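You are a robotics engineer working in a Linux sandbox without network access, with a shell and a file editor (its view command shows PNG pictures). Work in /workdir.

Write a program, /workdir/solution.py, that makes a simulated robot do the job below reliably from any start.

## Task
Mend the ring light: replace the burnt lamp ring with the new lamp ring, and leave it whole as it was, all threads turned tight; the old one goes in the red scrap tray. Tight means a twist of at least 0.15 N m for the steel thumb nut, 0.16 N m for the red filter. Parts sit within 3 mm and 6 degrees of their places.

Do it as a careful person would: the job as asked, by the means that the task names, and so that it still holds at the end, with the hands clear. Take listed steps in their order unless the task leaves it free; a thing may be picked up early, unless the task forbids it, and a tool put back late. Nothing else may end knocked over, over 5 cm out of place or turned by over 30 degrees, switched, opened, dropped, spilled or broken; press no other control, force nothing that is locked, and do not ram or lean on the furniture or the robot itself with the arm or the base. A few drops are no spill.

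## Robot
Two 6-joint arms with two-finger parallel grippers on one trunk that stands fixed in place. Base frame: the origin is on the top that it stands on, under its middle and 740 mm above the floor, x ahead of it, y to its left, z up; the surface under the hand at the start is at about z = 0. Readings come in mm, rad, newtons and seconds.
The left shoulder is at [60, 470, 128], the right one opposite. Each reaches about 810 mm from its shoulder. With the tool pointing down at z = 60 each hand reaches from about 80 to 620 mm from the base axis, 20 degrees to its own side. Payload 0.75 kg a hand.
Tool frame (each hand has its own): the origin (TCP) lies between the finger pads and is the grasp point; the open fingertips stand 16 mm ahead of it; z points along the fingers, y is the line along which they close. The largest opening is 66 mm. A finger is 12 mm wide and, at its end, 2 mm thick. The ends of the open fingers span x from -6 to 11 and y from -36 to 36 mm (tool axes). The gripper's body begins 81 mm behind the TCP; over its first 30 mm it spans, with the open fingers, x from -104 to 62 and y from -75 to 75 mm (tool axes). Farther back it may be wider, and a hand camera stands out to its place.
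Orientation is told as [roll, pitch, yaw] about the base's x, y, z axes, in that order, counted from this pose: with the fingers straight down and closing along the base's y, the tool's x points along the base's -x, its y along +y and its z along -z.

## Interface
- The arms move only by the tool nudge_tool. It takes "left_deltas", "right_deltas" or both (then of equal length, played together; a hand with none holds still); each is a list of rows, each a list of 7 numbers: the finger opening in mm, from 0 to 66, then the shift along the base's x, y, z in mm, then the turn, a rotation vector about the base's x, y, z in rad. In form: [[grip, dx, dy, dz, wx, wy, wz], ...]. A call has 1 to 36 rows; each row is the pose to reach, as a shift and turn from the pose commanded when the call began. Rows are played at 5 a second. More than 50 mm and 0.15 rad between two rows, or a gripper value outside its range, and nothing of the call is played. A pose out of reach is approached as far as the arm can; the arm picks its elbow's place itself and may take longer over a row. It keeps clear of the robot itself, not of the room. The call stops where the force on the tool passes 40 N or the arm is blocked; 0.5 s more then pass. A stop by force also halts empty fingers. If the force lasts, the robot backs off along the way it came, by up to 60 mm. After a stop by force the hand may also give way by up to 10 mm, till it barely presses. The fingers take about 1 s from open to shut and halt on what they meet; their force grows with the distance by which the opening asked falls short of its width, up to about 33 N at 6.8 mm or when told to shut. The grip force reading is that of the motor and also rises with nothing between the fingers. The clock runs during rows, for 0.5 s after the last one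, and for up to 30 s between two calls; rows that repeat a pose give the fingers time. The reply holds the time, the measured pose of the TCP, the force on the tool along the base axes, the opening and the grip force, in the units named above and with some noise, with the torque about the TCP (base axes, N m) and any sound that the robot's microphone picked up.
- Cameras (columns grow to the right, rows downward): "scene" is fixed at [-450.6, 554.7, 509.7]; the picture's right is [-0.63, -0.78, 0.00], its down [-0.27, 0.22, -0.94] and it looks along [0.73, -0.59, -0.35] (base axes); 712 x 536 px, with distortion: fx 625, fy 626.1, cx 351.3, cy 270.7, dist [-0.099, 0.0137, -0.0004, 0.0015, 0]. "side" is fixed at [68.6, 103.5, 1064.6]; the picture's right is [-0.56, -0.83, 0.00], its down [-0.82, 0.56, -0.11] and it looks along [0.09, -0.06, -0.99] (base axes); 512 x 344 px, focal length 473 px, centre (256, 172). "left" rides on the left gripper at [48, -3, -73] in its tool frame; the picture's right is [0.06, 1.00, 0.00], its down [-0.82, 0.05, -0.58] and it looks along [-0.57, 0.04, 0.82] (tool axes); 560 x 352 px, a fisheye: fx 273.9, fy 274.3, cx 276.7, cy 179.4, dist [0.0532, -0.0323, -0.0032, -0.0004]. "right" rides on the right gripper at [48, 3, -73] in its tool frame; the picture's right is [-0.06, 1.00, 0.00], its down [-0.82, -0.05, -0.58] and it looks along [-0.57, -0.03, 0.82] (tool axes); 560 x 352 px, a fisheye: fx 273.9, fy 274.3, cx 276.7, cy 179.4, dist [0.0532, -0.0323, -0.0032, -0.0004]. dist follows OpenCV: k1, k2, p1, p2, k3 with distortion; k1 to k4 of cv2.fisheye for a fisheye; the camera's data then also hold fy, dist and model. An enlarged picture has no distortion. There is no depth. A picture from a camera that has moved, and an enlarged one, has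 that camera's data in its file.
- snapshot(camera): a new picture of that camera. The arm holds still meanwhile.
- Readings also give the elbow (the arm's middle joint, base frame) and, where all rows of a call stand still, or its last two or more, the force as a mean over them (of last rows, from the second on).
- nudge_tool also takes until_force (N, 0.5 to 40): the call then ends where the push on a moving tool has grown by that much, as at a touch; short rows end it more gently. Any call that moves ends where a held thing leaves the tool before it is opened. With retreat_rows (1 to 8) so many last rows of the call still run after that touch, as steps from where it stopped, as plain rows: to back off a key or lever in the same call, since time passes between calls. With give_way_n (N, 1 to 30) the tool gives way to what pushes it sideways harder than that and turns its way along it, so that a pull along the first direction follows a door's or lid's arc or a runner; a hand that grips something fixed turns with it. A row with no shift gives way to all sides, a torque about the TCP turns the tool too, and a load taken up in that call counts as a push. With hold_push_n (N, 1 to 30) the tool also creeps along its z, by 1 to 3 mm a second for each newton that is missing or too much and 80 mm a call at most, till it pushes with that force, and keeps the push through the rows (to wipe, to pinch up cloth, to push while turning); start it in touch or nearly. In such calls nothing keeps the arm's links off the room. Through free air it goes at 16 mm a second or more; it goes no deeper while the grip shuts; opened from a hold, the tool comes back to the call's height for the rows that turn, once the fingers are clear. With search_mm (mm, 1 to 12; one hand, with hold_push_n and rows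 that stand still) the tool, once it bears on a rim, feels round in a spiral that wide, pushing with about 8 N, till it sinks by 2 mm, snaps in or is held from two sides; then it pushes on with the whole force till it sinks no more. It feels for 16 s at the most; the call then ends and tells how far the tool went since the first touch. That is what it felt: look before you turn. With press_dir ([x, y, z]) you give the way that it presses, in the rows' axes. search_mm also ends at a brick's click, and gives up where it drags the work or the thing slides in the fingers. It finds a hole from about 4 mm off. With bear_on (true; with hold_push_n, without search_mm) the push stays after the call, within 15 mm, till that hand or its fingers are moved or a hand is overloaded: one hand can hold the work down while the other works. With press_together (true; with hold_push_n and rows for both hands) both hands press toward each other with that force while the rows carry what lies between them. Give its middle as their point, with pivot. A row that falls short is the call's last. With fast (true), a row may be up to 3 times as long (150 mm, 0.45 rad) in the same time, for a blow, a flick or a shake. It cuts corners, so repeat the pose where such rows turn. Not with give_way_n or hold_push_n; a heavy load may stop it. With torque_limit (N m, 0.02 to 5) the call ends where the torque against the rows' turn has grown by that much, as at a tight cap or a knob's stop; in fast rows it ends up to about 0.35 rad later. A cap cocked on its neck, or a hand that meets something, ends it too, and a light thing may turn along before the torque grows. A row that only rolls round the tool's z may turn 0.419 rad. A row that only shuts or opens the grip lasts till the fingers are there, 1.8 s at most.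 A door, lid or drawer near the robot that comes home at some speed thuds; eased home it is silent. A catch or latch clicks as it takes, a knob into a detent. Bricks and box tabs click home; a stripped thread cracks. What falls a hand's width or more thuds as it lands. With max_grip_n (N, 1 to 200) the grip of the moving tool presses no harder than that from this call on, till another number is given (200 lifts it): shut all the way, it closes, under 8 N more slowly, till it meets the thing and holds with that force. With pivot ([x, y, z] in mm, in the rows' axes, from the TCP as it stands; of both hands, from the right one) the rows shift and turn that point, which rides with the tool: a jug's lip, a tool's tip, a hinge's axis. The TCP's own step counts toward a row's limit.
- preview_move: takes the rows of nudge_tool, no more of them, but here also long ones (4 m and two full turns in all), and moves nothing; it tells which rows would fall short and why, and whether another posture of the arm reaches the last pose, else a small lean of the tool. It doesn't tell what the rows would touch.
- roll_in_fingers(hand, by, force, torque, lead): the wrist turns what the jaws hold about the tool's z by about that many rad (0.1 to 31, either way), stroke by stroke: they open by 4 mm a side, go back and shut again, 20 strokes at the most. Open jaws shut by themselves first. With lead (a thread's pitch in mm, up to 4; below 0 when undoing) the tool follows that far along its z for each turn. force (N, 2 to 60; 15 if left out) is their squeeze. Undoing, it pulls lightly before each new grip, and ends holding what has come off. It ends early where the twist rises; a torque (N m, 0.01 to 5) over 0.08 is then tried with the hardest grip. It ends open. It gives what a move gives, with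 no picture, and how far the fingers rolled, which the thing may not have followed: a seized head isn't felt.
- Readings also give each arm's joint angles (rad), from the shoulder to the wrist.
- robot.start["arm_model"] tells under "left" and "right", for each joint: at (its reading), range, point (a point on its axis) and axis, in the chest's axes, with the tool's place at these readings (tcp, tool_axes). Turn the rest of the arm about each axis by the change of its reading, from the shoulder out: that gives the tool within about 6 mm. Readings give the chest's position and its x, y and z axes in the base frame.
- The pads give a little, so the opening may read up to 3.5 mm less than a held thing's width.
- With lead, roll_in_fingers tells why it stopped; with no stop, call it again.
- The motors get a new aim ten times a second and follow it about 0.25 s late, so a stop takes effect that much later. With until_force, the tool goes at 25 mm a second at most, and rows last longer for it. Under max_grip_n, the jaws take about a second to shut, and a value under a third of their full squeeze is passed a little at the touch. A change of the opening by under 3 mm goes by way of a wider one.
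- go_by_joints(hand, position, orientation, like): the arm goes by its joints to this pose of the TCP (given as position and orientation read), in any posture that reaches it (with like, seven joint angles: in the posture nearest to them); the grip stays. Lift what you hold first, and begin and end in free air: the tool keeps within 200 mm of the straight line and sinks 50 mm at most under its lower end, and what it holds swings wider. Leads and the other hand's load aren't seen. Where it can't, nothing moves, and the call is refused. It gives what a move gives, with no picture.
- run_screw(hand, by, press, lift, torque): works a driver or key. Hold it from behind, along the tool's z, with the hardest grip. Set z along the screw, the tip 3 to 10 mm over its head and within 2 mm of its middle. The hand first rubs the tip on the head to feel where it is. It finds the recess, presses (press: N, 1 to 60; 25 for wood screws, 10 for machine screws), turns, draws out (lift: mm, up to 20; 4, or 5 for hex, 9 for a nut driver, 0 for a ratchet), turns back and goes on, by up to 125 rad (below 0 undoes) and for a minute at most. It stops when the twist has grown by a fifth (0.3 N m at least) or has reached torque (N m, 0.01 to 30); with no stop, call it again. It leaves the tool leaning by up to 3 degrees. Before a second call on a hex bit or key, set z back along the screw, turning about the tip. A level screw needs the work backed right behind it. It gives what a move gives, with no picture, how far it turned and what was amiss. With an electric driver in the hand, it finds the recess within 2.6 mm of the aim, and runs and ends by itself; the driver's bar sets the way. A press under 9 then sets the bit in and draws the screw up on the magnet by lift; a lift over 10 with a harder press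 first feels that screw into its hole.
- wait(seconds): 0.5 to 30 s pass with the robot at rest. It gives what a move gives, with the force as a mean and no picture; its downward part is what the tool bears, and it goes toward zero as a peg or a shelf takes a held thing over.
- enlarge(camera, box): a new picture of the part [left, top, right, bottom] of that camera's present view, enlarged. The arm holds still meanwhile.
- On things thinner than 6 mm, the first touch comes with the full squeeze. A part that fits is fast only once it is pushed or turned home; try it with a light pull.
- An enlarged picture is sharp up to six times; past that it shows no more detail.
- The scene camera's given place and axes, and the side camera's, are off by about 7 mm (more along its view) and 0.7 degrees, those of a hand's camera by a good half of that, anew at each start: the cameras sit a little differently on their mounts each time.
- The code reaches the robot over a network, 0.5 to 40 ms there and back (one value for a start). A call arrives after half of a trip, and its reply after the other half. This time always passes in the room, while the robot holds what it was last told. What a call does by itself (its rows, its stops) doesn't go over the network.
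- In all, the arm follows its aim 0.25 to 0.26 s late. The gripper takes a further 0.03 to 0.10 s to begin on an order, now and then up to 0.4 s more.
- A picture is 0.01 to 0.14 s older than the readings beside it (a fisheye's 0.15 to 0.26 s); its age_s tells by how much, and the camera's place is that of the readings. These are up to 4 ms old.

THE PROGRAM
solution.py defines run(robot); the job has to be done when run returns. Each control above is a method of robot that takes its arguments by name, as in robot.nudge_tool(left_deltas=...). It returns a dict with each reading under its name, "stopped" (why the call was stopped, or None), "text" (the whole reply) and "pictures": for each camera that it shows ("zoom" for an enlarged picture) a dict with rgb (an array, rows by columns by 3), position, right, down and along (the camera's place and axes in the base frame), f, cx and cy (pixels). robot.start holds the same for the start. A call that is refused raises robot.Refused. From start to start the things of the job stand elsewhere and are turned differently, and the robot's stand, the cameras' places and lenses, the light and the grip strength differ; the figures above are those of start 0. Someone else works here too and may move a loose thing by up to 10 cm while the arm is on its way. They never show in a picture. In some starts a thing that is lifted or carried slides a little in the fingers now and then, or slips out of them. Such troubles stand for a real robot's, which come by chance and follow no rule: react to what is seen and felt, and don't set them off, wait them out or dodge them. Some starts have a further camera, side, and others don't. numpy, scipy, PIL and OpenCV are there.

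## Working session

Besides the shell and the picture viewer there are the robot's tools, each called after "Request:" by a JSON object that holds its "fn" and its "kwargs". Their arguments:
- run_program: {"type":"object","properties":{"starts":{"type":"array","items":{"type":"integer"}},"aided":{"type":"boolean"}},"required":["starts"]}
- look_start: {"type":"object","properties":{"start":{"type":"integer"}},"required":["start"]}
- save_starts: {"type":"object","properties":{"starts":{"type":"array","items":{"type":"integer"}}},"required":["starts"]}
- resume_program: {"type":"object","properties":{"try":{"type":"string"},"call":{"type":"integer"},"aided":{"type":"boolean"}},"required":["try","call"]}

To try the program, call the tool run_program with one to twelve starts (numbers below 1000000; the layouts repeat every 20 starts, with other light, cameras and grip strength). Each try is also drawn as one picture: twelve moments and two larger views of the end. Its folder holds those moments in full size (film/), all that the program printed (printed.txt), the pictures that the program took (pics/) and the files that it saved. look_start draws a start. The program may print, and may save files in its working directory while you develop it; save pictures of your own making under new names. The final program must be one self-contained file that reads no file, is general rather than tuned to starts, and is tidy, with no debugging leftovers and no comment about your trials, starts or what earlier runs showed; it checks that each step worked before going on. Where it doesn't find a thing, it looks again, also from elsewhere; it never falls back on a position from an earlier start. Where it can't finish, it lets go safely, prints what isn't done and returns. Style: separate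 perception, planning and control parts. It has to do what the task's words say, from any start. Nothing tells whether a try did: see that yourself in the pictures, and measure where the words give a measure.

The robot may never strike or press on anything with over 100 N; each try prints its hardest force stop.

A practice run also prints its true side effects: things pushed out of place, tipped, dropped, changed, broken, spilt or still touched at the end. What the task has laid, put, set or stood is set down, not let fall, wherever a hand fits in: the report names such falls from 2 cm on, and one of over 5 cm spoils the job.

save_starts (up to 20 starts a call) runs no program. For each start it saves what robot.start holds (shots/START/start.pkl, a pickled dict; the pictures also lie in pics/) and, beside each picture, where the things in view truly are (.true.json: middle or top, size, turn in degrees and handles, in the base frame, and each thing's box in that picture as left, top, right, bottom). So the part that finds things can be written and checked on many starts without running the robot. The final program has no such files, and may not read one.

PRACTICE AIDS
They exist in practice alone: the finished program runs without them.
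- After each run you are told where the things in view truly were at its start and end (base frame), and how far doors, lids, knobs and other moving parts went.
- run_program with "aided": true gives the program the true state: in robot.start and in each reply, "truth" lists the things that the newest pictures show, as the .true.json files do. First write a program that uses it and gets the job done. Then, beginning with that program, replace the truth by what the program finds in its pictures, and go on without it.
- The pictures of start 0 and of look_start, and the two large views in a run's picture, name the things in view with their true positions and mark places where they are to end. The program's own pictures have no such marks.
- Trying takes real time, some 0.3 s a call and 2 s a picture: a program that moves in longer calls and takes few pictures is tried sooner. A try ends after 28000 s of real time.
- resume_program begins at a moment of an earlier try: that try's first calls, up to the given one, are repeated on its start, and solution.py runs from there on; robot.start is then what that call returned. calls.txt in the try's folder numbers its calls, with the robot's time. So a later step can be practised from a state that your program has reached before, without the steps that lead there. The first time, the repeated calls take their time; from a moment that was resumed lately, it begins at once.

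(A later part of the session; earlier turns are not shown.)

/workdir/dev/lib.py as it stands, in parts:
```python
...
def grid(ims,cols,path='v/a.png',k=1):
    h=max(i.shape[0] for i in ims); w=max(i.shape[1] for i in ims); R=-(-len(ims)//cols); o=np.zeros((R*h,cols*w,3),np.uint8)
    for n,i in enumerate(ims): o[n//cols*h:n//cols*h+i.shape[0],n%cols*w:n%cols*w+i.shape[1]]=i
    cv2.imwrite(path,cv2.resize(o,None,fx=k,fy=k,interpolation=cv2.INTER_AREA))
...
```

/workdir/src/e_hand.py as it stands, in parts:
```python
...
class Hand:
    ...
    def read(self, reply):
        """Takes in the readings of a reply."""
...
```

View /workdir/v/a.png

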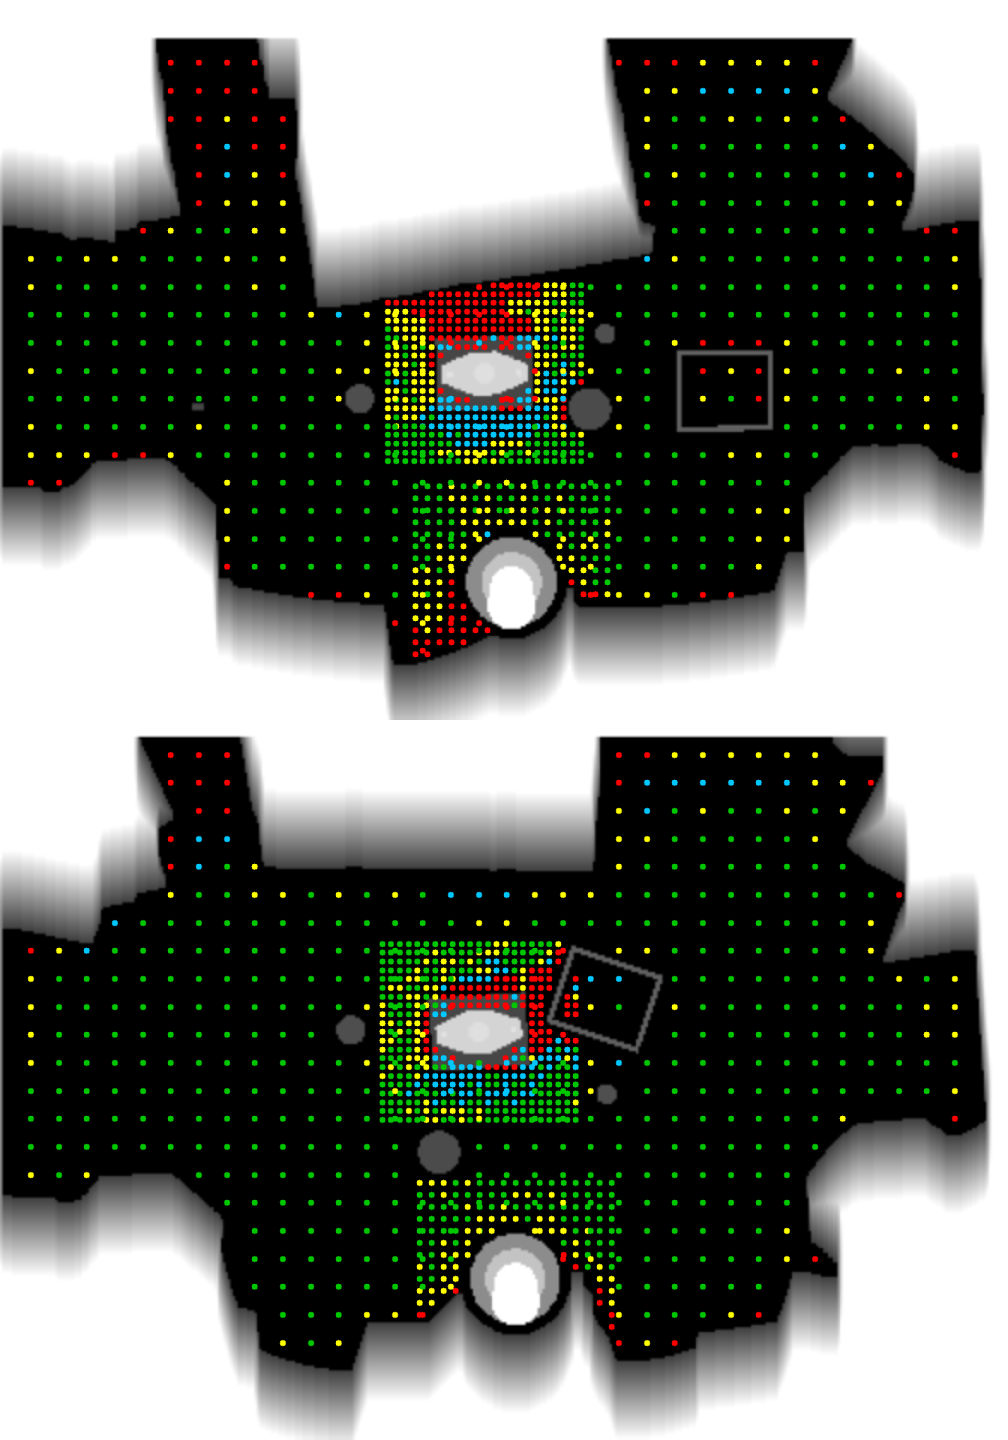

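```bash
cd /workdir; ls runs/037_start156/pics | sed -n '100,110p' | tr '\n' ' '; cat runs/037_start156/pics/$(ls runs/037_start156/pics | grep right.json | tail -1); ls runs/037_start{156,158,2,7,10}/ck*; for r in 156:220 158:311 2:121 7:371; do echo == $r; awk -v n=${r#*:} '$1>=n' runs/037_start${r%:*}/log.txt | grep "find \|search" | sed -E 's/\[\(.*//; s/ +/ /g; s/(right|left) thumb nut//' | awk '{$2="";printf "%s;",$0}' | cut -c1-1300; done
```

```text
170_zoom.png 172_left.json 172_left.png 173_zoom.json 173_zoom.png 175_left.json 175_left.png 176_zoom.json 176_zoom.png 179_left.json 179_left.png {"position": [163.0, -130.7, 362.0], "right": [-0.5297, 0.847, 0.0439], "down": [0.7079, 0.413, 0.573], "along": [0.4672, 0.3345, -0.8184], "f": 273.9, "cx": 276.7, "cy": 179.4, "fy": 274.3, "dist": [0.0532, -0.0323, -0.0032, -0.0004], "model": "fisheye", "age_s": 0.24}runs/037_start10/ck_114.pkl
runs/037_start10/ck_205.pkl
runs/037_start10/ck_301.pkl
runs/037_start10/ck_34.pkl
runs/037_start10/ck_606.pkl
runs/037_start156/ck_117.pkl
runs/037_start156/ck_223.pkl
runs/037_start156/ck_34.pkl
runs/037_start156/ck_531.pkl
runs/037_start158/ck_118.pkl
runs/037_start158/ck_182.pkl
runs/037_start158/ck_314.pkl
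runs/037_start158/ck_34.pkl
runs/037_start158/ck_607.pkl
runs/037_start2/ck_124.pkl
runs/037_start2/ck_34.pkl
runs/037_start2/ck_410.pkl
runs/037_start7/ck_112.pkl
runs/037_start7/ck_34.pkl
runs/037_start7/ck_374.pkl
== 156:220
226  > search;240  find None tilt 0.00;254  find None tilt 0.00;268  find None tilt 0.00;282  find [438.7 297.6 0. ]/-69 tilt 0.79;286  find None tilt 0.79;289  find None tilt 0.79;292  find None tilt 0.79;307  find [417.9 310. 0. ]/109 tilt 0.79;311  find None tilt 0.79;314  find None tilt 0.79;317  find None tilt 0.79;332  find None tilt 0.79;346  find [514.1 124.3 0. ]/96 tilt 0.79;350  find None tilt 0.79;353  find None tilt 0.79;356  find None tilt 0.79;371  find [424.9 280.5 0. ]/-30 tilt 0.79;375  find None tilt 0.79;378  find None tilt 0.79;381  find None tilt 0.79;396  find None tilt 0.79;408  find None tilt 0.79;423  find None tilt 0.79;437  find [562.8 175.5 0. ]/0 tilt 3.14;440  find None tilt 3.14;443  find None tilt 3.14;446  find None tilt 3.14;460  find [579.9 115.7 0. ]/94 tilt 0.79;463  find None tilt 0.79;466  find None tilt 0.79;469  find None tilt 0.79;483  find [ 210.4 -293.4 4. ]/-0 tilt 3.14;487  find None tilt 3.14;490  find None tilt 3.14;493  find None tilt 3.14;508  find None tilt 3.14;522  find None tilt 3.14;531  find None tilt 3.14;531  ! search the was not found;535  > search;549  find None tilt 0.00;563  find None tilt 0.00;577  find None tilt 0.00;591  find [509.1 185.1 0. ]/-160 tilt 1.57;
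== 158:311
318  > search;332  find [538.3 355.6 0. ]/111 tilt 1.57;335  find None tilt 1.57;338  find None tilt 1.57;341  find None tilt 1.57;355  find [596.9 281.4 0. ]/-178 tilt 1.57;358  find [579.2 282.8 0. ]/91 tilt 0.79;361  find None tilt 0.79;364  find None tilt 0.79;378  find [568.2 321.7 0. ]/-74 tilt 1.57;381  find None tilt 1.57;384  find None tilt 1.57;387  find None tilt 1.57;401  find None tilt 1.57;415  find [ 412.2 -118.7 0. ]/51 tilt 1.57;419  find None tilt 1.57;422  find None tilt 1.57;425  find None tilt 1.57;440  find [-32.3 80.5 0. ]/-0 tilt 0.00;454  find [258.8 120.7 8. ]/87 tilt 1.57;457  find None tilt 1.57;460  find None tilt 1.57;463  find None tilt 1.57;478  find [-30.4 80.6 0. ]/55 tilt 0.79;492  find None tilt 0.79;506  find [298.8 241.5 0. ]/-171 tilt 0.79;510  find None tilt 0.79;513  find None tilt 0.79;516  find None tilt 0.79;534  find [445.2 325.7 0. ]/-0 tilt 3.14;538  find None tilt 3.14;541  find None tilt 3.14;544  find None tilt 3.14;559  find [-31.9 82.3 0. ]/0 tilt 0.00;573  find [300.6 142.2 0. ]/62 tilt 1.57;577  find None tilt 1.57;580  find None tilt 1.57;583  find None tilt 1.57;598  find [257.4 -92.5 0. ]/-176 tilt 0.79;601  find None tilt 0.79;604  find None tilt 0.79;607  find None tilt 0.79;607  ! search the was not found;612  > search;
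== 2:121
127  > search;141  find None tilt 0.00;155  find None tilt 0.00;169  find None tilt 0.00;183  find [596.8 313.9 0. ]/-32 tilt 1.57;187  find None tilt 1.57;190  find None tilt 1.57;193  find None tilt 1.57;208  find None tilt 1.57;222  find None tilt 1.57;236  find None tilt 1.57;250  find None tilt 1.57;264  find [442.8 86.5 0. ]/-29 tilt 1.57;268  find None tilt 1.57;271  find None tilt 1.57;274  find None tilt 1.57;289  find None tilt 1.57;304  find None tilt 1.57;318  find [ 369.3 -104.1 4. ]/-164 tilt 0.79;322  find None tilt 0.79;325  find None tilt 0.79;328  find None tilt 0.79;343  find None tilt 0.79;357  find [ 628.6 -148.6 0. ]/-17 tilt 1.57;361  find None tilt 1.57;364  find None tilt 1.57;367  find None tilt 1.57;382  find None tilt 1.57;396  find None tilt 1.57;410  find None tilt 1.57;410  ! search the was not found;414  > search;428  find None tilt 0.00;442  find None tilt 0.00;456  find None tilt 0.00;470  find None tilt 0.00;484  find None tilt 0.00;498  find None tilt 0.00;512  find None tilt 0.00;526  find None tilt 0.00;540  find None tilt 0.00;551  find None tilt 0.00;566  find None tilt 0.00;
== 7:371
377  > search;391  find [ 484.4 -251. 0. ]/34 tilt 1.57;395  find None tilt 1.57;398  find None tilt 1.57;401  find None tilt 1.57;416  find None tilt 1.57;430  find None tilt 1.57;444  find [617.4 199.6 0. ]/77 tilt 0.79;447  find None tilt 0.79;450  find None tilt 0.79;453  find None tilt 0.79;468  find [28.8 67.7 0. ]/171 tilt 0.79;482  find [ 421.7 -133.9 0. ]/71 tilt 0.79;486  find None tilt 0.79;489  find None tilt 0.79;492  find None tilt 0.79;507  find [359.8 -15.1 8. ]/103 tilt 1.57;511  find None tilt 1.57;514  find None tilt 1.57;517  find None tilt 1.57;531  find [623. 233.2 0. ]/152 tilt 1.57;535  find None tilt 1.57;538  find None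 tilt 1.57;541  find None tilt 1.57;556  find [393.3 184.3 0. ]/73 tilt 1.57;560  find None tilt 1.57;563  find None tilt 1.57;566  find None tilt 1.57;581  find [27.3 71.4 0. ]/175 tilt 0.79;600  find [392.7 143.6 0. ]/179 tilt 0.79;604  find None tilt 0.79;
```

```bash
cd /workdir; awk '$1>=226 && $1<=268 || $1>=484 && $1<=493' runs/037_start156/log.txt | grep -E "ways \[ ?2[012][0-9]\. -(2[789]|30)" | cut -c1-100; awk '$1>=127' runs/037_start2/log.txt | grep -E "ways \[ ?3[5678][0-9]\. +-?[0-3]?[0-9]\.\]" | cut -c1-100 | head; python3 - <<'EOF'
exec(open('/workdir/dev/lib.py').read())
import glob
print([os.path.basename(f) for f in sorted(glob.glob('runs/037_start156/pics/48[4-9]*.png')+glob.glob('runs/037_start2/pics/1[2-6]*t.png'))])
F=[f for n in (486,489,492) for f in glob.glob('runs/037_start156/pics/%d_*.png'%n)]+sorted(glob.glob('runs/037_start2/pics/1[2-6]*t.png'))[:3]
grid([cv2.imread(f) for f in F],3,k=.8)
EOF
```

```text
 487  655      ways [ 210. -293.] e69 t0.0 [ 209. -288.    4.]/-0
 490  659      ways [ 210. -293.] e77 t0.0 [ 211. -290.    4.]/0
 493  664      ways [ 210. -293.] e76 t0.0 [ 208.1 -287.6    4. ]/-0
 150  248      ways [355.  17.] e30 t3.1 [364.9 -15.9   0. ]/0
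 228  323      ways [385. -12.] e9 t0.8 [383.  -12.8   0. ]/108
 231  323      ways [361.  39.] e0 t0.0 None
 286  380      ways [369.  25.] e0 t0.0 None
 287  380      ways [361.   5.] e0 t0.0 None
 303  392      ways [386. -26.] e0 t0.0 None
 354  446      ways [352.  17.] e0 t0.0 None
 400  506      ways [380.  -6.] e0 t0.0 None
 438  535      ways [359.  18.] e14 t0.8 [368.6 -17.    0. ]/-69
 501  597      ways [388. -13.] e10 t0.8 [385.7 -11.6   0. ]/107
['484_zoom.png', '486_left.png', '487_zoom.png', '120_right.png', '158_right.png']
```

```bash
cd /workdir; f(){ awk -v a=$2 -v b=$3 '$1>=a && $1<=b' runs/037_start$1/log.txt | grep -E "find |grip |touch|lower_to| ! |lean" | grep -v "200\. \]\|170\. \]\| 62\. \]" | sed -E 's/, \(\[[0-9.]*, [-0-9.]*, 125.*//; s/\(\[[0-9.]*, [-0-9.]*, 125[^)]*\), //; s/ +/ /g; s/(right|left) thumb nut //; s/\.0([],])/\1/g' | awk '{$2="";print}' | cut -c1-120; }; f 9 120 520 | head -75; echo; f 4 206 584 | head -50
```

```text
121  ! check_grip the is not in the fingers
140  find None tilt 0.00 [([363, 152, 11], 128, 45)]
154  find [ 440.7 -105.9 0. ]/-74 tilt 1.57 [([363, 152, 11], 128, 45)]
158  find None tilt 1.57 [([363, 152, 11], 128, 45)]
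161  find None tilt 1.57 [([363, 152, 11], 128, 45)]
164  find None tilt 1.57 [([363, 152, 11], 128, 45)]
179  find None tilt 1.57 [([363, 152, 11], 128, 45)]
193  find [426.9 -6.4 0. ]/149 tilt 1.57 [([363, 152, 11], 128, 45)]
196  find None tilt 1.57 [([363, 152, 11], 128, 45)]
199  find None tilt 1.57 [([363, 152, 11], 128, 45)]
202  find None tilt 1.57 [([363, 152, 11], 128, 45)]
216  find None tilt 1.57 [([363, 152, 11], 128, 45)]
230  find None tilt 1.57 [([363, 152, 11], 128, 45)]
235  ! travel the left hand does not get to [270. 20. 290.]
249  find None tilt 1.57 [([363, 152, 11], 128, 45)]
263  find None tilt 1.57 [([363, 152, 11], 128, 45)]
277  find [342.3 148.3 0. ]/-71 tilt 0.79 [([363, 152, 11], 128, 45)]
280  find [346.7 149.1 0. ]/-70 tilt 0.79 [([363, 152, 11], 128, 45)]
283  find [346.4 148.3 0. ]/-72 tilt 0.79 [([363, 152, 11], 128, 45)]
286  find [347.4 146.9 0. ]/-70 tilt 0.79 [([363, 152, 11], 128, 45)]
289  find [346.9 147.6 0. ]/-69 tilt 0.79 [([363, 152, 11], 128, 45)]
292  find [345. 146.9 0. ]/-71 tilt 0.79 [([363, 152, 11], 128, 45)]
295  find [349.2 148.3 0. ]/-70 tilt 0.79 [([363, 152, 11], 128, 45)]
299  find [344.8 146.1 0. ]/-70 tilt 0.79 [([363, 152, 11], 128, 45)]
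300  travel left [343.4 157.2 40.8]/97 [-0.4 -1.2 -0. ] lean 0.60
302  find [345.2 146.9 0. ]/-70 tilt 0.79 [([363, 152, 11], 128, 45)]
306  grip [ -0. -52.9 -171.1 0. -1.6 -2. ] w 23.7 at [346.5 146.8 33.3] [([365, 152, 46], 129, 39)]
311  grip [ -0. -52.9 -171.1 0. -1.6 -2. ] w 23.5 at [298.7 228.3 44.6] [([310, 234, 55], -121, 40)]
318  touch True -0.8 [-1.5 1.8 7.5]
322  find None tilt 0.79 [([313, 235, 11], -122, 45)]
336  find [303. 232.9 0. ]/38 tilt 0.79 [([313, 235, 11], -122, 45)]
339  find [302. 230.7 0. ]/40 tilt 0.79 [([313, 235, 11], -122, 45)]
342  find [301.4 231.6 0. ]/38 tilt 0.79 [([313, 235, 11], -122, 45)]
345  find [305.1 232. 0. ]/39 tilt 0.79 [([313, 235, 11], -122, 45)]
345  lower_to [300. 230. 0.]/117 True
348  find [303.2 232.4 0. ]/40 tilt 0.79 [([313, 235, 11], -122, 45)]
351  find [302.4 230.4 0. ]/38 tilt 0.79 [([313, 235, 11], -122, 45)]
354  find [305.3 232.1 0. ]/39 tilt 0.79 [([313, 235, 11], -122, 45)]
358  find [302.5 230.7 0. ]/41 tilt 0.79 [([313, 235, 11], -122, 45)]
361  find [303.5 232.1 0. ]/41 tilt 0.79 [([313, 235, 11], -122, 45)]
365  grip [ -0. -0. -179.1 -0. 0.2 -3.5] w 23.4 at [304.5 231.6 33.5] [([313, 235, 46], -121, 44)]
369  grip [ -0. -0. -179.1 -0. 0.2 -3.5] w 23.4 at [299.9 231. 37.3] [([309, 235, 49], -122, 44)]
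377  touch True -1.7 [-0.7 1.3 9.5]
381  find [299.7 228.5 0. ]/41 tilt 0.79 [([310, 232, 11], -122, 45)]
381  lower_to [300. 230. 0.]/117 True
384  find [300.4 229.5 0. ]/40 tilt 0.79 [([310, 232, 11], -122, 45)]
387  find [298.5 229.2 0. ]/38 tilt 0.79 [([310, 232, 11], -122, 45)]
390  find [302.5 229.4 0. ]/39 tilt 0.79 [([310, 232, 11], -122, 45)]
394  find [299.4 227.7 0. ]/40 tilt 0.79 [([310, 232, 11], -122, 45)]
397  find [300.7 228.9 0. ]/40 tilt 0.79 [([310, 232, 11], -122, 45)]
401  grip [ -0. -0. -179.1 -0. 0.2 -3.5] w 23.3 at [300.7 227.7 32.8] [([310, 231, 46], -122, 45)]
405  grip [ -0. -0. -179.1 -0. 0.2 -3.5] w 23.3 at [300.8 229. 38.7] [([310, 232, 50], -122, 45)]
412  touch True -1.5 [ 1.8 -1.5 6. ]
416  find [300.1 227.9 0. ]/41 tilt 0.79 [([311, 232, 11], -122, 45)]
416  lower_to [300. 230. 0.]/117 True
419  find [301.6 229.4 0. ]/40 tilt 0.79 [([311, 232, 11], -122, 45)]
422  find [301.1 229. 0. ]/38 tilt 0.79 [([311, 232, 11], -122, 45)]
425  find [301.7 227.9 0. ]/39 tilt 0.79 [([311, 232, 11], -122, 45)]
429  find [301.2 228.4 0. ]/39 tilt 0.79 [([311, 232, 11], -122, 45)]
432  find [300.3 227.3 0. ]/39 tilt 0.79 [([311, 232, 11], -122, 45)]
436  grip [ -0. -0. -179.1 -0. 0.2 -3.5] w 23.7 at [299.9 228.9 33.7] [([311, 233, 45], -123, 44)]
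440  grip [ -0. -0. -179.1 -0. 0.2 -3.5] w 23.7 at [299.7 230.2 39.8] [([310, 235, 50], -112, 44)]
447  touch True -0.5 [-2.1 0.5 6.7]
451  find [300.7 229.3 0. ]/51 tilt 0.79 [([311, 233, 11], -113, 45)]
451  lower_to [300. 230. 0.]/117 True
454  find [301.5 230.4 0. ]/48 tilt 0.79 [([311, 233, 11], -113, 45)]
457  find [300.6 229.2 0. ]/49 tilt 0.79 [([311, 233, 11], -113, 45)]
460  find [304.2 229.7 0. ]/49 tilt 0.79 [([311, 233, 11], -113, 45)]
464  find [301.3 229.5 0. ]/50 tilt 0.79 [([311, 233, 11], -113, 45)]
467  find [301.4 229.1 0. ]/50 tilt 0.79 [([311, 233, 11], -113, 45)]
472  grip [ -0. -0. -179.1 -0. 0.2 -3.5] w 23.5 at [301.3 228.7 33.2] [([312, 233, 45], -113, 45)]
472  ! fetch the could not be picked up
477  grip [ -0. -0. -179.1 -0. 0.2 -3.5] w 23.5 at [299.5 230.2 39.9] [([310, 235, 51], -113, 45)]
484  touch True -0.8 [-3.5 3.5 8.6]
488  find [301.8 230.5 0. ]/51 tilt 0.79 [([312, 234, 11], -113, 45)]

207  ! check_grip the is not in the fingers
226  find None tilt 0.00 [([201, 83, 12], -90, 90)
240  find None tilt 0.00 [([201, 83, 12], -90, 90)
254  find None tilt 0.00 [([201, 83, 12], -90, 90)
268  find None tilt 0.00 [([201, 83, 12], -90, 90)
282  find [ 462.3 -240.2 0. ]/48 tilt 1.57 [([201, 83, 12], -90, 90)
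286  find None tilt 1.57 [([201, 83, 12], -90, 90)
289  find None tilt 1.57 [([201, 83, 12], -90, 90)
292  find None tilt 1.57 [([201, 83, 12], -90, 90)
307  find None tilt 1.57 [([201, 83, 12], -90, 90)
321  find None tilt 1.57 [([201, 83, 12], -90, 90)
335  find None tilt 1.57 [([201, 83, 12], -90, 90)
349  find [352.1 72.6 0. ]/37 tilt 1.57 [([201, 83, 12], -90, 90)
352  find None tilt 1.57 [([201, 83, 12], -90, 90)
355  find None tilt 1.57 [([201, 83, 12], -90, 90)
358  find None tilt 1.57 [([201, 83, 12], -90, 90)
372  find None tilt 1.57 [([201, 83, 12], -90, 90)
387  find [551.2 254.6 0. ]/-132 tilt 0.79 [([201, 83, 12], -90, 90)
391  find None tilt 0.79 [([201, 83, 12], -90, 90)
394  find None tilt 0.79 [([201, 83, 12], -90, 90)
397  find None tilt 0.79 [([201, 83, 12], -90, 90)
412  find None tilt 0.79 [([201, 83, 12], -90, 90)
426  find [201. 82.3 0. ]/86 tilt 1.57 [([201, 83, 12], -90, 90)
430  find [202.2 81.9 0. ]/94 tilt 1.57 [([201, 83, 12], -90, 90)
433  find [198.4 80.5 0. ]/88 tilt 1.57 [([201, 83, 12], -90, 90)
436  find [199.9 80.2 0. ]/90 tilt 1.57 [([201, 83, 12], -90, 90)
439  find [199.6 80.2 0. ]/94 tilt 1.57 [([201, 83, 12], -90, 90)
442  find [197.8 80.3 0. ]/88 tilt 1.57 [([201, 83, 12], -90, 90)
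445  find [201.9 79.5 0. ]/90 tilt 1.57 [([201, 83, 12], -90, 90)
449  find [199.8 78.4 0. ]/90 tilt 1.57 [([201, 83, 12], -90, 90)
450  travel left [193. 78.3 40.8]/0 [-0.6 0.5 -0.1] lean 0.65
452  find [200.6 78.5 0. ]/92 tilt 1.57 [([201, 83, 12], -90, 90)
456  grip [ -0. 57.2 -169.7 -0. 2.1 -1.8] w 22.5 at [200.4 78.4 34.9] [([201, 84, 48], -90, 90)
460  grip [ -0. 57.2 -169.7 -0. 2.1 -1.8] w 22.5 at [308.9 229.3 41.5] [([310, 235, 52], -179, 90)
467  touch True -0.3 [-3.5 3.9 9. ]
471  find [313.4 229.1 0. ]/0 tilt 1.57 [([315, 235, 12], -179, 90)
471  lower_to [310. 230. 0.]/-180 True
476  find None tilt 1.57 [([315, 235, 12], -179, 90)
490  find [312.8 232.2 0. ]/3 tilt 1.57 [([315, 235, 12], -179, 90)
493  find [312.5 230.9 0. ]/2 tilt 1.57 [([315, 235, 12], -179, 90)
496  find [311.8 231.2 0. ]/-0 tilt 1.57 [([315, 235, 12], -179, 90)
499  find [315.1 233. 0. ]/2 tilt 1.57 [([315, 235, 12], -179, 90)
503  find None tilt 1.57 [([315, 235, 12], -179, 90)
517  find [313.1 232.6 0. ]/3 tilt 1.57 [([315, 235, 12], -179, 90)
520  find [314. 233. 0.]/1 tilt 1.57 [([315, 235, 12], -179, 90)
523  find [312.3 231.3 0. ]/5 tilt 1.57 [([315, 235, 12], -179, 90)
526  find [314.3 233.2 0. ]/2 tilt 1.57 [([315, 235, 12], -179, 90)
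530  find None tilt 1.57 [([315, 235, 12], -179, 90)
544  find [312.2 231.2 0. ]/2 tilt 1.57 [([315, 235, 12], -179, 90)
547  find [313.6 231.7 0. ]/2 tilt 1.57 [([315, 235, 12], -179, 90)
```

```bash
cd /workdir; ls; ls src dev | head -150; wc -l src/*; cat mk.sh
```

```text
__pycache__
dev
mk.sh
mont.py
pics
runs
shots
solution.py
src
start0
v
dev:
dbg.py
dims0.py
e1.py
e10.py
e11.py
e12.py
e13.py
e2.py
e3.py
e4.py
e5.py
e6.py
e7.py
e8.py
e9.py
e_hand_v1.py
ed.py
ef.py
full.py
g.py
h1.py
lib.py
m0.py
pics.py
res.py
rolls.py
show.py
sim.py
slides.py
solution_034.py
sum.py
t1.py
t10.py
t11.py
t12.py
t13.py
t14.py
t2.py
t20.py
t21.py
t22.py
t23.py
t24.py
t25.py
t26.py
t27.py
t28.py
t29.py
t3.py
t30.py
t31.py
t32.py
t33.py
t34.py
t35.py
t36.py
t37.py
t38.py
t39.py
t4.py
t40.py
t41.py
t42.py
t43.py
t44.py
t45.py
t46.py
t47.py
t48.py
t49.py
t5.py
t50.py
t51.py
t52.py
t53.py
t54.py
t55.py
t56.py
t57.py
t58.py
t59.py
t6.py
t60.py
t61.py
t62.py
t63.py
t64.py
t65.py
t66.py
t67.py
t68.py
t69.py
t7.py
t70.py
t71.py
t72.py
t73.py
t74.py
t75.py
t8.py
t9.py

src:
a_geometry.py
b_shapes.py
bb_parts.py
c_vision.py
d_find.py
dd_plan.py
e_hand.py
f_job.py
  166 src/a_geometry.py
  150 src/b_shapes.py
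  164 src/bb_parts.py
  220 src/c_vision.py
  267 src/d_find.py
  207 src/dd_plan.py
  270 src/e_hand.py
  650 src/f_job.py
 2094 total
cd /workdir; if [ -n "$1" ]; then cat src/*.py dev/dbg.py dev/$1.py > solution.py; else cat src/*.py > solution.py; fi; python3 -m py_compile solution.py
```

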